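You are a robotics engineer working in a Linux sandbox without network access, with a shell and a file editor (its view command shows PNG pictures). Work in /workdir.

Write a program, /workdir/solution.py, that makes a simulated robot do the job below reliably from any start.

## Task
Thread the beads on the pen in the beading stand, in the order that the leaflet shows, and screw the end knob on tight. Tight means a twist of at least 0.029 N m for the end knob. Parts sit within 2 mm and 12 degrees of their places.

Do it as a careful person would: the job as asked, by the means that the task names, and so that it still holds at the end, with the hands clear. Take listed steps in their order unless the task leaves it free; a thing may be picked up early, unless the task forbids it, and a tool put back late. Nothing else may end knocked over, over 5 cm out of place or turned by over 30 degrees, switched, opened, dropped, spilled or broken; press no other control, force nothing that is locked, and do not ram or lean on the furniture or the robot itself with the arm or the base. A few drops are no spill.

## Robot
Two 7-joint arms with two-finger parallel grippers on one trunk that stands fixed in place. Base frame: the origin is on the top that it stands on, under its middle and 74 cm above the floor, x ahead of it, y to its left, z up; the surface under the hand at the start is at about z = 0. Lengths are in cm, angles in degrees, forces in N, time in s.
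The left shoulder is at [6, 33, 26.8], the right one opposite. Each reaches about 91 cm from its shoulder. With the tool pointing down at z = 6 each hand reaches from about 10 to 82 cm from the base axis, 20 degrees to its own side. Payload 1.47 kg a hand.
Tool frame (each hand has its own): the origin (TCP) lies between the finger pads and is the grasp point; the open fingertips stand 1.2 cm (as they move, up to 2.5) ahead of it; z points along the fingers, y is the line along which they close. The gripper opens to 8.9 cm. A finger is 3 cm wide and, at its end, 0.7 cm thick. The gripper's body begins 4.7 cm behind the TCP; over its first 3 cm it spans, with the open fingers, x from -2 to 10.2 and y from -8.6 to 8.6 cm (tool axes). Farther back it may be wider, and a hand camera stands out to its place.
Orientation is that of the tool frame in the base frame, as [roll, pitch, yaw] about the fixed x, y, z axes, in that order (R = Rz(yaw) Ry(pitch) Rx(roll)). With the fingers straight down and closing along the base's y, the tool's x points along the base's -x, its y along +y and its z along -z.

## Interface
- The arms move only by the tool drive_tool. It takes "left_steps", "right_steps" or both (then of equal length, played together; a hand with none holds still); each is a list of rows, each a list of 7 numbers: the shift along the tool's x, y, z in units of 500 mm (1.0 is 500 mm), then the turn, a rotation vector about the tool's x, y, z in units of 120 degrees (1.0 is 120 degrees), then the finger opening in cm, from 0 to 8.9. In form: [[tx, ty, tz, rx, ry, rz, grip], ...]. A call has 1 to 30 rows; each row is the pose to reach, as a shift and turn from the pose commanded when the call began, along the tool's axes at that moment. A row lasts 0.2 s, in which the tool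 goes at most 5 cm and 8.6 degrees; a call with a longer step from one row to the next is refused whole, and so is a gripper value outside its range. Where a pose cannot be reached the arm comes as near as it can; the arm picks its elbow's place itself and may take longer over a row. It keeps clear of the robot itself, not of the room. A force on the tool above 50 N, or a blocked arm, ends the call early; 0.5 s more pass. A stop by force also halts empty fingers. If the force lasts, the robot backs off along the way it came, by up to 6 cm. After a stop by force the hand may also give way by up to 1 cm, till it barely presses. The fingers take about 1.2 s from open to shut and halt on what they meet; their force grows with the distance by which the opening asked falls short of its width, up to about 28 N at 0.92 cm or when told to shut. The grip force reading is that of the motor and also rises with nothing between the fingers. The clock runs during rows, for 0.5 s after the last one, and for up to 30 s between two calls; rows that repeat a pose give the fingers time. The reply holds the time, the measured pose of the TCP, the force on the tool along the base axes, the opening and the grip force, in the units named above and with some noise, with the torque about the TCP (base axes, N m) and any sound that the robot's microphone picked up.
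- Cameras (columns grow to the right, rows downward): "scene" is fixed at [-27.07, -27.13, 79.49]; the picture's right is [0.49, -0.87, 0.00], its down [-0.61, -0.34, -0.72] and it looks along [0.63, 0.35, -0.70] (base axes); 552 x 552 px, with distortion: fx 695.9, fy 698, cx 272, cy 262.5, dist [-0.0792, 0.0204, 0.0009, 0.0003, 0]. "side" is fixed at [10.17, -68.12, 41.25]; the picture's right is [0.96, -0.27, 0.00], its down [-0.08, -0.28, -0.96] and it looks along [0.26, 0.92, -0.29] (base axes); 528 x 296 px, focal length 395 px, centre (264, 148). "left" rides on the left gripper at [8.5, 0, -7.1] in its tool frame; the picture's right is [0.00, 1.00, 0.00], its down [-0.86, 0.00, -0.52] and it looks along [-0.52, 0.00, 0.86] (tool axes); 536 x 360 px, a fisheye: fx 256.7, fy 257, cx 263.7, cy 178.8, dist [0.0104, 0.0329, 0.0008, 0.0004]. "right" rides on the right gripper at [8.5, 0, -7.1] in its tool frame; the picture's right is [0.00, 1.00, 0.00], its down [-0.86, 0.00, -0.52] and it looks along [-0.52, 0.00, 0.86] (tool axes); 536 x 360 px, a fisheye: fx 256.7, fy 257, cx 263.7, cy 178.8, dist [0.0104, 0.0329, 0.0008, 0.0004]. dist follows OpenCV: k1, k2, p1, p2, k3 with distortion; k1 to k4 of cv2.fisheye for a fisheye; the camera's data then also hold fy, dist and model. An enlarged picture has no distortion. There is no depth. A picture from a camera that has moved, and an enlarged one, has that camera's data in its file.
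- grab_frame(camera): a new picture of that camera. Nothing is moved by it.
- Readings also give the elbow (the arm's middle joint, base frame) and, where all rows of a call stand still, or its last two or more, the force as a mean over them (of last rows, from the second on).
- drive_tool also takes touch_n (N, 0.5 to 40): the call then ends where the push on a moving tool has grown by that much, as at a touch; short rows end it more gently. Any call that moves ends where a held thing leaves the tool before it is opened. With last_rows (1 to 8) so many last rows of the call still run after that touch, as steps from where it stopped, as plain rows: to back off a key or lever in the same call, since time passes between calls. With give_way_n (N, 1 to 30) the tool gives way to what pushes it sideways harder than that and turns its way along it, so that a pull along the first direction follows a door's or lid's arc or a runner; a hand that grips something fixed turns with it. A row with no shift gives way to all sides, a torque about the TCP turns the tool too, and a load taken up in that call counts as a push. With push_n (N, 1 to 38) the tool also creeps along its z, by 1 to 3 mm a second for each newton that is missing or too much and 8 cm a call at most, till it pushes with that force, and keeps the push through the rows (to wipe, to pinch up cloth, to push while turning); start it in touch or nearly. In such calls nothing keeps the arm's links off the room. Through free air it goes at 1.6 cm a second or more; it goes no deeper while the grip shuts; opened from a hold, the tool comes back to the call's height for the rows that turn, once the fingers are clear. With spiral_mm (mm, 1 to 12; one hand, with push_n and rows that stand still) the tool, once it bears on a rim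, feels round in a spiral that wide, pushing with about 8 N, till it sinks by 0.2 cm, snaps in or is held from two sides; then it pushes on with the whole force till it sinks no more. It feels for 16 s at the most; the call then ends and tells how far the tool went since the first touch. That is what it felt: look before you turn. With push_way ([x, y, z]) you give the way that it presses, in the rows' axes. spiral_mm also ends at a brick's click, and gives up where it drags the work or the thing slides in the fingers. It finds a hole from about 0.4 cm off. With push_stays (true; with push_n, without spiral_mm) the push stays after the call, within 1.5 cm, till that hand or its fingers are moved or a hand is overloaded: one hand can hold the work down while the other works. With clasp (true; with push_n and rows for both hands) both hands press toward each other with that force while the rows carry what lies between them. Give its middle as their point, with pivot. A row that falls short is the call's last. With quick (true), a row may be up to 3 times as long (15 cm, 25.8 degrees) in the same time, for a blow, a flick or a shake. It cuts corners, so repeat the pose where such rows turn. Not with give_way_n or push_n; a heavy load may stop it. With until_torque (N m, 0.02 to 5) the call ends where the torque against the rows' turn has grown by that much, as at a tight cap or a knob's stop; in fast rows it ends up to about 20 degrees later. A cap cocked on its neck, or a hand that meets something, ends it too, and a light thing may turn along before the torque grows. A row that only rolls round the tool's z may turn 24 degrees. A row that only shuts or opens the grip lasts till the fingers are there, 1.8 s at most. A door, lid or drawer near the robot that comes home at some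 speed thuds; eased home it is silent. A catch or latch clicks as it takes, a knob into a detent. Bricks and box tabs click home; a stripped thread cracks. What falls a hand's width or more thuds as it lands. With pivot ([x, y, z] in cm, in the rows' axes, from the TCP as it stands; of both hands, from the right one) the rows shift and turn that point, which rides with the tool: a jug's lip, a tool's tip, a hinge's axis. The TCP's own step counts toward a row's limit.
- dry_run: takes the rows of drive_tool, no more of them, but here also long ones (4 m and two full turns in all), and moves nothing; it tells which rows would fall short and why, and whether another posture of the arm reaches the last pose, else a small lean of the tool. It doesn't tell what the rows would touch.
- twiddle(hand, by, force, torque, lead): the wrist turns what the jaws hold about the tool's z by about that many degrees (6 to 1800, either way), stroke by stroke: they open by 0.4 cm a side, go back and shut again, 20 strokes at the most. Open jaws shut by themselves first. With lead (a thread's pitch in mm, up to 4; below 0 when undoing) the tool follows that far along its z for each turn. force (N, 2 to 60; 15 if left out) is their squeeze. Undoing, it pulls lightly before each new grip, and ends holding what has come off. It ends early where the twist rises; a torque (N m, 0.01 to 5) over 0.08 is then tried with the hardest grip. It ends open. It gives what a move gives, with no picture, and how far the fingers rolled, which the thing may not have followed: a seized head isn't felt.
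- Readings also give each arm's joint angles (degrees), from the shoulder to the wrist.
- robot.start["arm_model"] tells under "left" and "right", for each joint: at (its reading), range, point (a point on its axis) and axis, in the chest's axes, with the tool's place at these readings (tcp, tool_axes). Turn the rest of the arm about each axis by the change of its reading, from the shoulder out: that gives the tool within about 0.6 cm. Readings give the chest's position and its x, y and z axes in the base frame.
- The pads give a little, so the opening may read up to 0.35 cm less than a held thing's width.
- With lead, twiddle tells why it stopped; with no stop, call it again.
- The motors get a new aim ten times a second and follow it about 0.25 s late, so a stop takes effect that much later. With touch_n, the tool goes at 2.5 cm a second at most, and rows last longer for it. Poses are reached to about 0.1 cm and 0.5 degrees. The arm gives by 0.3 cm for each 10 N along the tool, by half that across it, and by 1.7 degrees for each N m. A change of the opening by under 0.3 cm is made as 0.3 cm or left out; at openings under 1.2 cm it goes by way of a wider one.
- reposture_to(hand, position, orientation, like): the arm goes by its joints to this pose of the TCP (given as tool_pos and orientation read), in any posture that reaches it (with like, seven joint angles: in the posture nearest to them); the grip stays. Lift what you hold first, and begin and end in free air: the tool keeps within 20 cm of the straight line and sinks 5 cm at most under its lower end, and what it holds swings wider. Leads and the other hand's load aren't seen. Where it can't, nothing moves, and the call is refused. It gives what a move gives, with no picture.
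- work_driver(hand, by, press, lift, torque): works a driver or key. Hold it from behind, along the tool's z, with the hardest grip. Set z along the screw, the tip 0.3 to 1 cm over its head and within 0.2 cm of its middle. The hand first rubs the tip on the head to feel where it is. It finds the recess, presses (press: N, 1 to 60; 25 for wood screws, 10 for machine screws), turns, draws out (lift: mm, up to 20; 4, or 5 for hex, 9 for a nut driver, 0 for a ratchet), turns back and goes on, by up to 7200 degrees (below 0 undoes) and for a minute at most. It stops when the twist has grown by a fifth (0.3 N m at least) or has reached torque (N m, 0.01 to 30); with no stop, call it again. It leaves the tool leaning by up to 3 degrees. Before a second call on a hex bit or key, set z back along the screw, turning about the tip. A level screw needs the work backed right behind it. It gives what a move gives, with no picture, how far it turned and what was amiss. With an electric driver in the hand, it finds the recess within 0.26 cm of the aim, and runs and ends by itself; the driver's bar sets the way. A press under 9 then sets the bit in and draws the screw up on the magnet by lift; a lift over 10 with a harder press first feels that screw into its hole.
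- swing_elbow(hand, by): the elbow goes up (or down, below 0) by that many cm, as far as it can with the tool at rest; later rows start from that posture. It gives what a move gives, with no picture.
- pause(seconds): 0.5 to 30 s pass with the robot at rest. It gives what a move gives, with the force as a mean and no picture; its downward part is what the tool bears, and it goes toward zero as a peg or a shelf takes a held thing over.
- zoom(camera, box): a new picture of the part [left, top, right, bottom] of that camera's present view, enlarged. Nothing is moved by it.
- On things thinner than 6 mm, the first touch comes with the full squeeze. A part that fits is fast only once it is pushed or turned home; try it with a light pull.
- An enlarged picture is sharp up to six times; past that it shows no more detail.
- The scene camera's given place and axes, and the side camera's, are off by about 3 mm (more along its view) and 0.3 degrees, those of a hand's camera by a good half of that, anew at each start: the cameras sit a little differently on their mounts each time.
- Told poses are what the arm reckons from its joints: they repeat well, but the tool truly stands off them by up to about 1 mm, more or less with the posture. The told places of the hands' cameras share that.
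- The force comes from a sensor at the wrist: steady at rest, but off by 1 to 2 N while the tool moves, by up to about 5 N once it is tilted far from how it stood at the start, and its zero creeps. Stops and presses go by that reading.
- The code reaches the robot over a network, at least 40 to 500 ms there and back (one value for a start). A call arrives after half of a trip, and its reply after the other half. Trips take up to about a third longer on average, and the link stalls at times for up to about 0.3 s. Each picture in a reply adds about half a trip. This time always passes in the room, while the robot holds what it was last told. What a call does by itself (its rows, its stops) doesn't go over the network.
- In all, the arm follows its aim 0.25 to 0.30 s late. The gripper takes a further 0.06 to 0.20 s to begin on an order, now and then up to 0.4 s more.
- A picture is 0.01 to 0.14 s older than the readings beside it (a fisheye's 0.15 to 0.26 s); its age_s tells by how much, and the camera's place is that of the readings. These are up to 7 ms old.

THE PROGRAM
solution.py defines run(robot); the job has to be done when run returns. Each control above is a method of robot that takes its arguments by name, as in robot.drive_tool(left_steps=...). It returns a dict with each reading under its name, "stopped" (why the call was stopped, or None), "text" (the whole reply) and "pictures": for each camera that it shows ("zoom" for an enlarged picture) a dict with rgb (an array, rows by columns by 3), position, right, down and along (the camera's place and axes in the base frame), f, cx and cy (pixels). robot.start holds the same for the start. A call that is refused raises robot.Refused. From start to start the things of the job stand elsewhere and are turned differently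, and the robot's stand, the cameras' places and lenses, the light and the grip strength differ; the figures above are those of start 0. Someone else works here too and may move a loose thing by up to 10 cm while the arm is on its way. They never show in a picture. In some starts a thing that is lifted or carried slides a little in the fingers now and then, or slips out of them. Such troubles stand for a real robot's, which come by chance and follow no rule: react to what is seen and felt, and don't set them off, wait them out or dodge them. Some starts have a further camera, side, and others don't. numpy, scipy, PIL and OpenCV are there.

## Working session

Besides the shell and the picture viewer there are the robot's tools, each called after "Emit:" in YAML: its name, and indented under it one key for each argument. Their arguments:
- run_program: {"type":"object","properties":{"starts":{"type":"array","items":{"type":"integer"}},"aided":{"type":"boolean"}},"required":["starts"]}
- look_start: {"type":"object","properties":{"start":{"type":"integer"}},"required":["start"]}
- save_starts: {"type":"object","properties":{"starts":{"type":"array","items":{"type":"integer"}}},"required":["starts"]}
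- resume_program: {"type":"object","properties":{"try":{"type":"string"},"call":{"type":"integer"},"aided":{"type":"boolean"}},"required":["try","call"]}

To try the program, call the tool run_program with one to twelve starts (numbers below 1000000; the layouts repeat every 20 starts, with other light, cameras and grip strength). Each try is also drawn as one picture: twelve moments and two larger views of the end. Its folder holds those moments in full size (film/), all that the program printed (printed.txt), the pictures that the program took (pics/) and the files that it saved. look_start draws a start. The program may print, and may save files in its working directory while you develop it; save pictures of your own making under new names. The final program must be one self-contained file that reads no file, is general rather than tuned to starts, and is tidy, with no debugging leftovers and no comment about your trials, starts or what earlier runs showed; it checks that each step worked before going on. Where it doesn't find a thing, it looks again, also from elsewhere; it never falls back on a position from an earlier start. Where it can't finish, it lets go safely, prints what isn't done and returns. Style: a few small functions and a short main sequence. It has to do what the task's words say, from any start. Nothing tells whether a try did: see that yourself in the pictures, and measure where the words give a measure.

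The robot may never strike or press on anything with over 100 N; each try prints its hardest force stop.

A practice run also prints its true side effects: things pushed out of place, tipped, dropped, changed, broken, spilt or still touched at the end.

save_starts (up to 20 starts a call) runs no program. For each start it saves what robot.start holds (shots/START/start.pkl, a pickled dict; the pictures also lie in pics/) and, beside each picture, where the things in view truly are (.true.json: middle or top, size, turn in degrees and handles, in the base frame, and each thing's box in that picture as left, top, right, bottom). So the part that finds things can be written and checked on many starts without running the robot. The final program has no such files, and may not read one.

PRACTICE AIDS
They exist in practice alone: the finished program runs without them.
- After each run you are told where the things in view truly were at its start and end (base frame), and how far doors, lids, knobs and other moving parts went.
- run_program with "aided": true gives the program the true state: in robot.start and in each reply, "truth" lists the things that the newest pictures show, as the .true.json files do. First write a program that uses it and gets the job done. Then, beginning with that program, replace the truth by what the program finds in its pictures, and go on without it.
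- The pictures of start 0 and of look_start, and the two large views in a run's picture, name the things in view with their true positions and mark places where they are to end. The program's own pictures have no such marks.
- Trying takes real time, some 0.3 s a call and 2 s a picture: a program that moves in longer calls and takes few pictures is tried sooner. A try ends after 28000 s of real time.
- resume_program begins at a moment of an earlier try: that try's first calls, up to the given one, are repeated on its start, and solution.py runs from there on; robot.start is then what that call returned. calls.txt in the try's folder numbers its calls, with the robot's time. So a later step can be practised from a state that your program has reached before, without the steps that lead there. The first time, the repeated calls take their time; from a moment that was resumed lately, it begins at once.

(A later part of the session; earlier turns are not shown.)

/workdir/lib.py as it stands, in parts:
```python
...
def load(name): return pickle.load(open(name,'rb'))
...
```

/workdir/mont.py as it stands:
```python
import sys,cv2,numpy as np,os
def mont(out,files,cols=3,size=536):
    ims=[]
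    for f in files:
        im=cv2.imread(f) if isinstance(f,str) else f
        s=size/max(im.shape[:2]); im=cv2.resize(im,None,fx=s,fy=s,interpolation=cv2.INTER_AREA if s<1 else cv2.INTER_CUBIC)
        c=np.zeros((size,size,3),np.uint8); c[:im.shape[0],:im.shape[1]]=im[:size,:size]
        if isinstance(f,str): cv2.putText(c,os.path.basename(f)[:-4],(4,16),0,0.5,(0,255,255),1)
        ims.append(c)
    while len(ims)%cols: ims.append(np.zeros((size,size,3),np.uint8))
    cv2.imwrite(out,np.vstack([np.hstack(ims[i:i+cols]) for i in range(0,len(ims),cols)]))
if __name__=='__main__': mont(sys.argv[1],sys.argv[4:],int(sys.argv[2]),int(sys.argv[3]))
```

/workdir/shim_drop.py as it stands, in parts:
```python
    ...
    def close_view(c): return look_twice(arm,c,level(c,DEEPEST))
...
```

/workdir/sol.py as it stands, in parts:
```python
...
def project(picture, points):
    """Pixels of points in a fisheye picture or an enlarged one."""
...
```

```bash
cd /workdir && for d in runs/028*; do echo $d; grep -E "^LOOSE" $d/log.txt | cut -c7-130; grep -E "DROP|left the tool" $d/log.txt | cut -c1-90; done; tail -25 runs/028_start205/log.txt | cut -c1-250
```

```text
runs/028_start205
{'name': 'disc bead', 'centre': [15.8, 18.4, 0.4], 'size': [1.5, 1.5, 0.8], 'yaw': -55.0, 'tilt': 0, 'foot_top_z': [0.0, 0.8
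{'name': 'spacer bead', 'centre': [22.0, 20.1, 0.3], 'size': [1.2, 1.2, 0.5], 'yaw': 114.0, 'tilt': 0, 'foot_top_z': [0.0, 0
{'name': 'disc bead', 'centre': [19.1, 2.3, 1.4], 'size': [1.5, 1.5, 0.8], 'yaw': 75.0, 'tilt': 0, 'foot_top_z': [1.0, 1.8]}
{'name': 'spacer bead', 'centre': [18.0, 22.3, 0.3], 'size': [1.2, 1.2, 0.5], 'yaw': -18.0, 'tilt': 180, 'foot_top_z': [0.0,
{'name': 'glitter ball bead', 'centre': [-7.3, 21.1, 0.9], 'size': [2.1, 2.1, 1.8], 'yaw': 132.0, 'tilt': 70, 'foot_top_z': 
{'name': 'spacer bead', 'centre': [21.2, 7.4, 2.5], 'size': [1.2, 1.2, 0.5], 'yaw': 76.0, 'tilt': 0, 'foot_top_z': [2.2, 2.7
{'name': 'disc bead', 'centre': [20.4, 0.8, 1.4], 'size': [1.5, 1.5, 0.8], 'yaw': -88.0, 'tilt': 180, 'foot_top_z': [1.0, 1.
{'name': 'spacer bead', 'centre': [20.2, 3.4, 2.5], 'size': [1.2, 1.2, 0.5], 'yaw': 76.0, 'tilt': 0, 'foot_top_z': [2.2, 2.7
{'name': 'disc bead', 'centre': [11.7, 2.9, 0.7], 'size': [1.5, 1.5, 0.8], 'yaw': -145.0, 'tilt': 90, 'foot_top_z': [-0.3, 1
{'name': 'end knob', 'centre': [23.3, 20.5, 0.7], 'size': [1.3, 1.3, 1.4], 'yaw': 150.0, 'tilt': 0, 'foot_top_z': [0.0, 1.4]
DROP end knob [23.27 20.46 23.98]
DROP green disc [19.54 22.91 24.  ]
DROP blue disc [19.19  2.33 23.95]
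DROP purple disc [22.66 -5.86 23.97]
DROP red disc [18.31 -3.83 23.71]
DROP pink ball [21.74 20.66 23.99]
DROP gold spacer [19.13 25.73 24.01]
DROP gold spacer [20.51 18.86 24.02]
runs/028_start209
{'name': 'disc bead', 'centre': [17.6, 2.4, 1.4], 'size': [1.5, 1.5, 0.8], 'yaw': 76.0, 'tilt': 0, 'foot_top_z': [1.0, 1.8]}
{'name': 'spacer bead', 'centre': [16.6, 9.9, 0.3], 'size': [1.2, 1.2, 0.5], 'yaw': -59.0, 'tilt': 180, 'foot_top_z': [0.0, 
{'name': 'disc bead', 'centre': [24.2, -10.4, 1.4], 'size': [1.5, 1.5, 0.8], 'yaw': -142.0, 'tilt': 180, 'foot_top_z': [1.0,
{'name': 'spacer bead', 'centre': [24.6, 5.9, 0.3], 'size': [1.2, 1.2, 0.5], 'yaw': -57.0, 'tilt': 0, 'foot_top_z': [0.0, 0.
{'name': 'glitter ball bead', 'centre': [18.7, 14.9, 2.3], 'size': [2.1, 2.1, 1.8], 'yaw': -43.0, 'tilt': 177, 'foot_top_z':
{'name': 'spacer bead', 'centre': [17.0, -1.9, 2.5], 'size': [1.2, 1.2, 0.5], 'yaw': 97.0, 'tilt': 0, 'foot_top_z': [2.2, 2.
{'name': 'disc bead', 'centre': [19.9, 6.0, 1.4], 'size': [1.5, 1.5, 0.8], 'yaw': 54.0, 'tilt': 0, 'foot_top_z': [1.0, 1.8]}
{'name': 'spacer bead', 'centre': [17.4, -6.0, 2.5], 'size': [1.2, 1.2, 0.5], 'yaw': 96.0, 'tilt': 0, 'foot_top_z': [2.2, 2.
{'name': 'disc bead', 'centre': [20.2, 4.3, 1.4], 'size': [1.5, 1.5, 0.8], 'yaw': -138.0, 'tilt': 180, 'foot_top_z': [1.0, 1
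{'name': 'end knob', 'centre': [4.0, 6.5, 0.6], 'size': [1.3, 1.3, 1.4], 'yaw': 119.0, 'tilt': 90, 'foot_top_z': [-0.2, 1.5]
DROP end knob [18.52 14.54 24.  ]
DROP green disc [21.39 -1.69 23.61]
DROP blue disc [17.93 -7.11 22.9 ]
DROP purple disc [19.92  5.58 24.01]
DROP red disc [18.    2.97 24.02]
DROP pink ball [18.64 13.46 24.01]
DROP gold spacer [16.52  9.87 23.95]
DROP gold spacer [16.51  2.82 23.91]
runs/028_start210
{'name': 'disc bead', 'centre': [18.5, 0.0, 1.4], 'size': [1.5, 1.5, 0.8], 'yaw': -18.0, 'tilt': 180, 'foot_top_z': [1.0, 1.
{'name': 'spacer bead', 'centre': [17.1, -0.2, 2.5], 'size': [1.2, 1.2, 0.5], 'yaw': 122.0, 'tilt': 0, 'foot_top_z': [2.2, 2
{'name': 'disc bead', 'centre': [27.2, 4.2, 0.4], 'size': [1.5, 1.5, 0.8], 'yaw': 101.0, 'tilt': 0, 'foot_top_z': [0.0, 0.8]
{'name': 'spacer bead', 'centre': [19.4, -3.7, 2.5], 'size': [1.2, 1.2, 0.5], 'yaw': 122.0, 'tilt': 0, 'foot_top_z': [2.2, 2
{'name': 'glitter ball bead', 'centre': [26.7, 8.9, 2.3], 'size': [2.1, 2.1, 1.8], 'yaw': 127.0, 'tilt': 0, 'foot_top_z': [1
{'name': 'spacer bead', 'centre': [22.9, -3.1, 1.3], 'size': [1.2, 1.2, 0.5], 'yaw': 176.0, 'tilt': 0, 'foot_top_z': [1.0, 1
{'name': 'disc bead', 'centre': [21.0, 10.0, 0.4], 'size': [1.5, 1.5, 0.8], 'yaw': 1.0, 'tilt': 0, 'foot_top_z': [0.0, 0.8]}
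{'name': 'spacer bead', 'centre': [26.7, -0.3, 0.3], 'size': [1.2, 1.2, 0.5], 'yaw': 141.0, 'tilt': 180, 'foot_top_z': [0.0,
{'name': 'disc bead', 'centre': [27.9, 2.5, 0.4], 'size': [1.5, 1.5, 0.8], 'yaw': 144.0, 'tilt': 0, 'foot_top_z': [0.0, 0.8]
{'name': 'end knob', 'centre': [24.0, 6.7, 0.7], 'size': [1.3, 1.3, 1.4], 'yaw': 141.0, 'tilt': 0, 'foot_top_z': [0.0, 1.4]}
DROP end knob [24.   6.7 24. ]
DROP green disc [27.94  7.91 24.01]
DROP blue disc [27.38  4.05 24.01]
DROP purple disc [28.51  9.27 24.  ]
DROP red disc [28.09  3.13 24.  ]
DROP pink ball [26.72  8.94 23.99]
DROP gold spacer [26.03  1.68 24.  ]
DROP gold spacer [22.84 -3.21 22.49]
runs/028_start211
{'name': 'disc bead', 'centre': [36.2, 0.1, 0.4], 'size': [1.5, 1.5, 0.8], 'yaw': -64.0, 'tilt': 180, 'foot_top_z': [0.0, 0.
{'name': 'spacer bead', 'centre': [21.4, 6.4, 1.3], 'size': [1.2, 1.2, 0.5], 'yaw': 10.0, 'tilt': 0, 'foot_top_z': [1.0, 1.5
{'name': 'disc bead', 'centre': [24.5, 2.4, 1.4], 'size': [1.5, 1.5, 0.8], 'yaw': 40.0, 'tilt': 0, 'foot_top_z': [1.0, 1.8]}
{'name': 'spacer bead', 'centre': [20.4, 0.1, 2.5], 'size': [1.2, 1.2, 0.5], 'yaw': 92.0, 'tilt': 0, 'foot_top_z': [2.2, 2.7
{'name': 'glitter ball bead', 'centre': [43.7, 11.9, 1.0], 'size': [2.1, 2.1, 1.8], 'yaw': -132.0, 'tilt': 69, 'foot_top_z':
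{'name': 'spacer bead', 'centre': [20.6, -4.1, 2.5], 'size': [1.2, 1.2, 0.5], 'yaw': 92.0, 'tilt': 0, 'foot_top_z': [2.2, 2.
{'name': 'disc bead', 'centre': [25.7, -13.6, 1.4], 'size': [1.5, 1.5, 0.8], 'yaw': 51.0, 'tilt': 0, 'foot_top_z': [1.0, 1.8
{'name': 'spacer bead', 'centre': [22.9, -1.1, 1.3], 'size': [1.2, 1.2, 0.5], 'yaw': 8.0, 'tilt': 0, 'foot_top_z': [1.0, 1.5
{'name': 'disc bead', 'centre': [25.9, 9.5, 0.4], 'size': [1.5, 1.5, 0.8], 'yaw': 36.0, 'tilt': 0, 'foot_top_z': [0.0, 0.8]}
{'name': 'end knob', 'centre': [26.8, 11.8, 0.7], 'size': [1.3, 1.3, 1.4], 'yaw': 91.0, 'tilt': 0, 'foot_top_z': [0.0, 1.4]}
DROP end knob [26.78 11.81 24.  ]
DROP green disc [27.79 13.18 24.01]
DROP blue disc [24.56  2.3  23.97]
DROP purple disc [ 25.64 -15.97  23.88]
DROP red disc [26.35  9.71 24.  ]
DROP pink ball [25.25  0.67 23.78]
DROP gold spacer [22.88 -1.01 21.14]
DROP gold spacer [21.52  6.43 23.86]
    #236 drive r t356.3 [15.29, 3.77, 13.23] [-179.9, -0.3, 69.7] F [0.1, -0.6, 0.0] Tz 0.01 op 3.19 j [ 58 -10  18 144   4  45   3]  
    pic z/057_close_view ([19.1  2.3  1.4] 45)
    #238 drive r t358.0 [15.35, 3.76, 23.95] [-179.9, 0.1, 69.2] F [0.0, -0.6, -0.4] Tz 0.01 op 3.19 j [ 58 -18  16 133   6  65   2]  
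    #240 drive r t360.4 [17.88, 22.34, 23.95] [179.5, -0.1, 32.8] F [-0.1, -0.4, -0.2] Tz 0.01 op 3.19 j [60 20 21 91 -8 71 50]  
  hover  [18.  22.3  3. ]  = True
CLOSE {'name': 'spacer bead', 'centre': [18.0, 22.3, 0.3], 'size': [1.2, 1.2, 0.5], 'yaw': -18.0, 'tilt': 180, 'foot_top_z': [0.0, 0.5]}
    #241 drive r t361.9 [20.18, 19.01, 13.27] [-179.5, 0.0, 32.9] F [0.1, -0.5, -0.1] Tz 0.01 op 3.19 j [ 59  20  17 109  -7  52  46]  
    pic z/058_close_view ([18.  22.3  0.3] 45)
    #243 drive r t363.2 [16.32, 24.9, 13.15] [179.9, 0.2, 32.9] F [0.4, -0.4, -0.3] Tz 0.01 op 3.19 j [ 65  29  18  95 -10  57  53]  
    pic z/059_close_view ([18.  22.3  0.3] 45)
    #245 drive r t364.3 [16.32, 24.85, 13.37] [-180.0, 0.1, 32.9] F [0.2, -0.5, -0.4] Tz 0.01 op 3.19 j [ 65  29  18  95 -10  58  53]  
    #246 drive r t365.1 [16.32, 24.85, 13.35] [-180.0, 0.1, 32.9] F [0.2, -0.4, -0.5] Tz 0.01 op 3.19 j [ 65  29  18  95 -10  58  53]  
    #247 drive r t366.0 [16.32, 24.85, 13.35] [-180.0, 0.1, 32.9] F [0.2, -0.5, -0.4] Tz 0.01 op 3.19 j [ 65  29  18  95 -10  58  53]  
EXC Traceback (most recent call last):
  File "/workdir/dev.py", line 65, in run
    try: (main or (lambda S,p,log,st:S['run'](p)))(S,p,log,st)
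         ~~~~~~~~~~~~~~~~~~~~~~~~~~~~~~~~~~~~~~~~~^^^^^^^^^^^^
  File "solution.py", line 27, in main
    log('CLOSE',q); close_view(c); arm.rise()
                                   ~~~~~~~~^^
  File "/workdir/sol.py", line 280, in rise
    raise Unfinished("the hand could not be raised")
sol.Unfinished: the hand could not be raised

END calls 247 pics 59 real 518
```

```bash
cd /workdir && ls runs/028_start209/z | grep jpg | tail -32 | tr '\n' ' '; python mont.py v/a.png 3 540 $(ls runs/028_start209/z/*table_view.jpg | head -3) $(ls runs/028_start210/z/*table_view.jpg | head -3)
```

```text
050_inspect.jpg 051_inspect.jpg 052_survey.jpg 053_likely_places.jpg 054_inspect.jpg 055_inspect.jpg 056_main.jpg 057_table_view.jpg 058_table_view.jpg 059_main.jpg 060_table_view.jpg 061_table_view.jpg 062_main.jpg 063_table_view.jpg 064_table_view.jpg 065_known.jpg 066_close_view.jpg 067_close_view.jpg 068_close_view.jpg 069_close_view.jpg 070_close_view.jpg 071_close_view.jpg 072_close_view.jpg 073_close_view.jpg 074_close_view.jpg 075_close_view.jpg 076_close_view.jpg 077_close_view.jpg 078_close_view.jpg 079_close_view.jpg 080_close_view.jpg 081_close_view.jpg 
```

View /workdir/v/a.png

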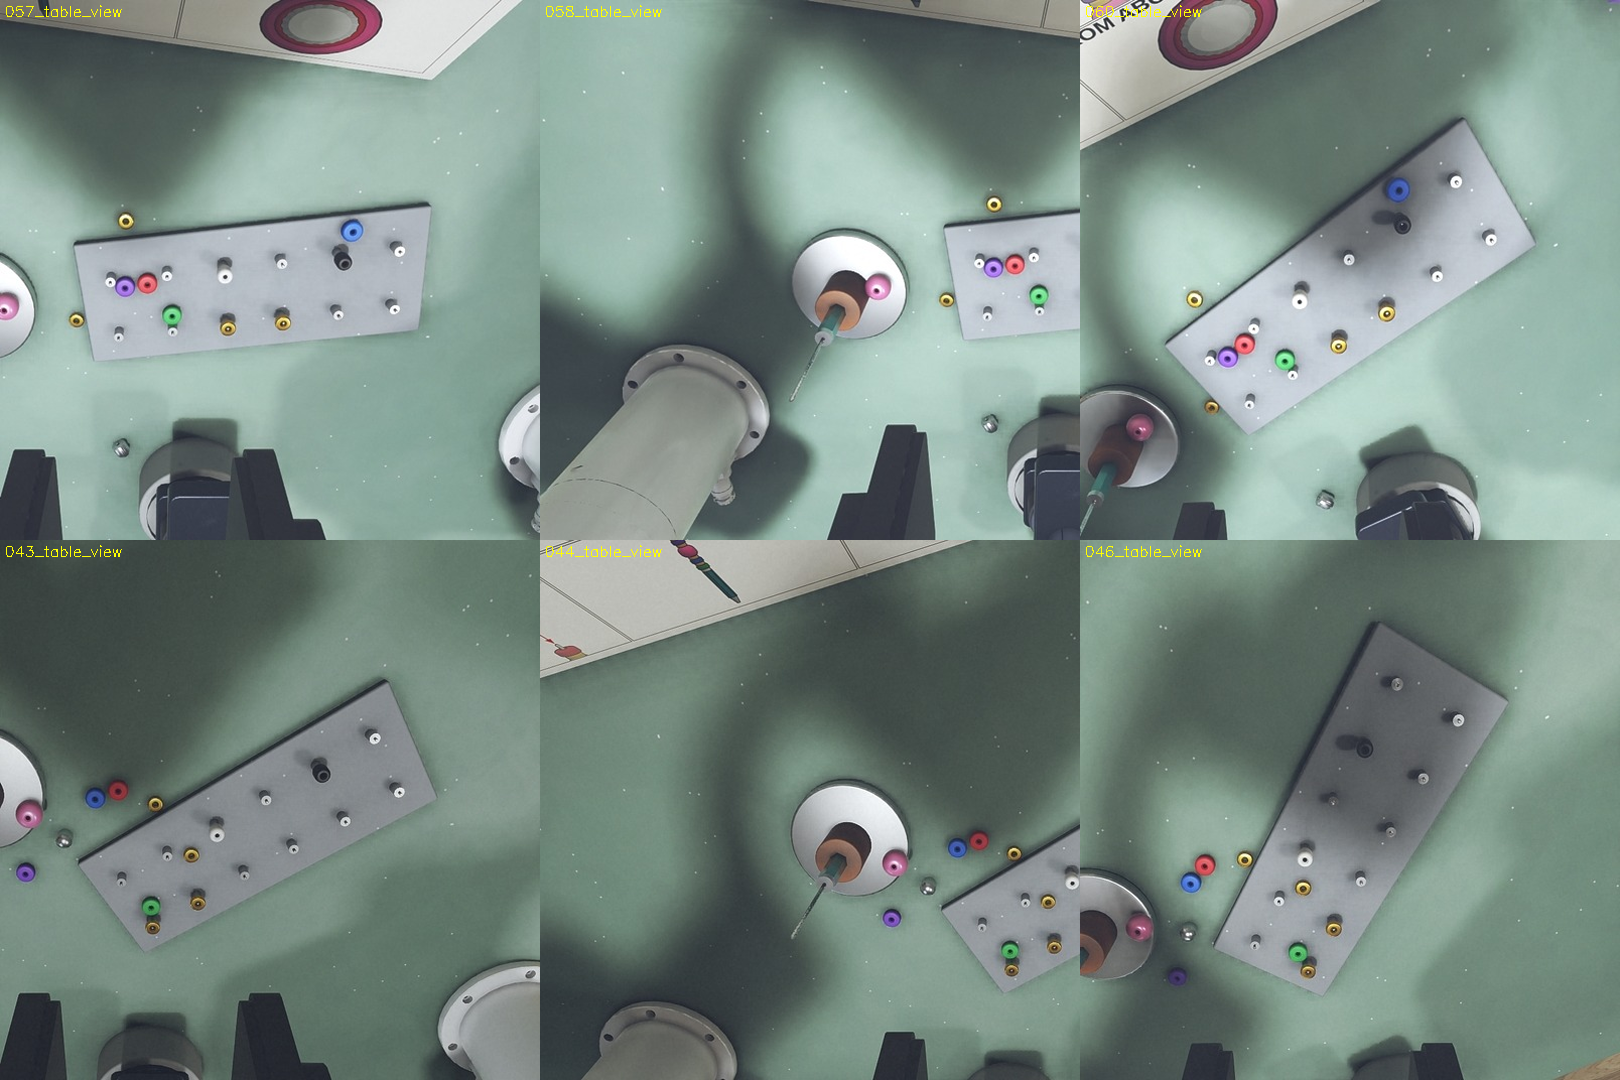

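```bash
cd /workdir && cat > t18.py <<'E'
from lib import load
import glob,sys,re
from sol import *
from mont import mont
ims=[]
for f in sorted(glob.glob('runs/028*/z/*close_view.pkl')):
    c=load(f); g=c['args'][0]
    t=min(c['truth'],key=lambda q:norm(q['centre']-g))
    if 'ball' in t['name'] or 'knob' in t['name'] or 10<t['tilt']<170:
        u,v=project(c,g).astype(int); im=c['rgb'][max(v-130,0):v+130,max(u-130,0):u+130,::-1].copy(); cv2.putText(im,f"{f[14:17]} {f[20:23]} t{t['tilt']}",(3,250),0,.5,(0,255,255),1); ims.append(im)
mont('v/a.png',ims,6,260)
E
python t18.py; python - <<'E'
import pickle,glob,numpy as np,json
for s in range(20):
    for f in glob.glob(f'/workdir/shots/{s}/pics/*scene*.true.json')+glob.glob(f'/workdir/shots/{s}/*scene*.true.json'):
        T=json.load(open(f)); T=T if isinstance(T,list) else T.get('things',T)
        try:
            pen=[q for q in T if 'pen' in q['name']][0]['centre']; print(s,pen,round(min(np.hypot(q['centre'][0]-pen[0],q['centre'][1]-pen[1]) for q in T if 'bead' in q['name'] and max(q['size'])<3 or 'knob' in q['name']),1))
        except Exception as e: print(s,e)
E
```

```text
0 [23.0, 22.5, 9.2] 11.9
1 [18.0, 22.5, 9.2] 11.1
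2 [28.0, 27.5, 9.2] 14.0
3 [28.0, 17.5, 9.2] 13.0
4 [18.0, 27.5, 9.2] 12.8
5 [18.0, 27.5, 9.2] 13.1
6 [28.0, 22.5, 9.2] 11.9
7 [28.0, 22.5, 9.2] 14.1
8 [18.0, 12.5, 9.2] 10.5
9 [18.0, 17.5, 9.2] 10.8
10 [28.0, 12.5, 9.2] 12.4
11 [28.0, 17.5, 9.2] 13.4
12 [23.0, 7.5, 9.2] 12.0
13 [23.0, 17.5, 9.2] 10.5
14 [23.0, 7.5, 9.2] 11.9
15 [28.0, 12.5, 9.2] 13.7
16 [18.0, 7.5, 9.2] 9.5
17 [13.0, 17.5, 9.2] 13.1
18 [28.0, 22.5, 9.2] 10.7
19 [18.0, 12.5, 9.2] 13.2
```

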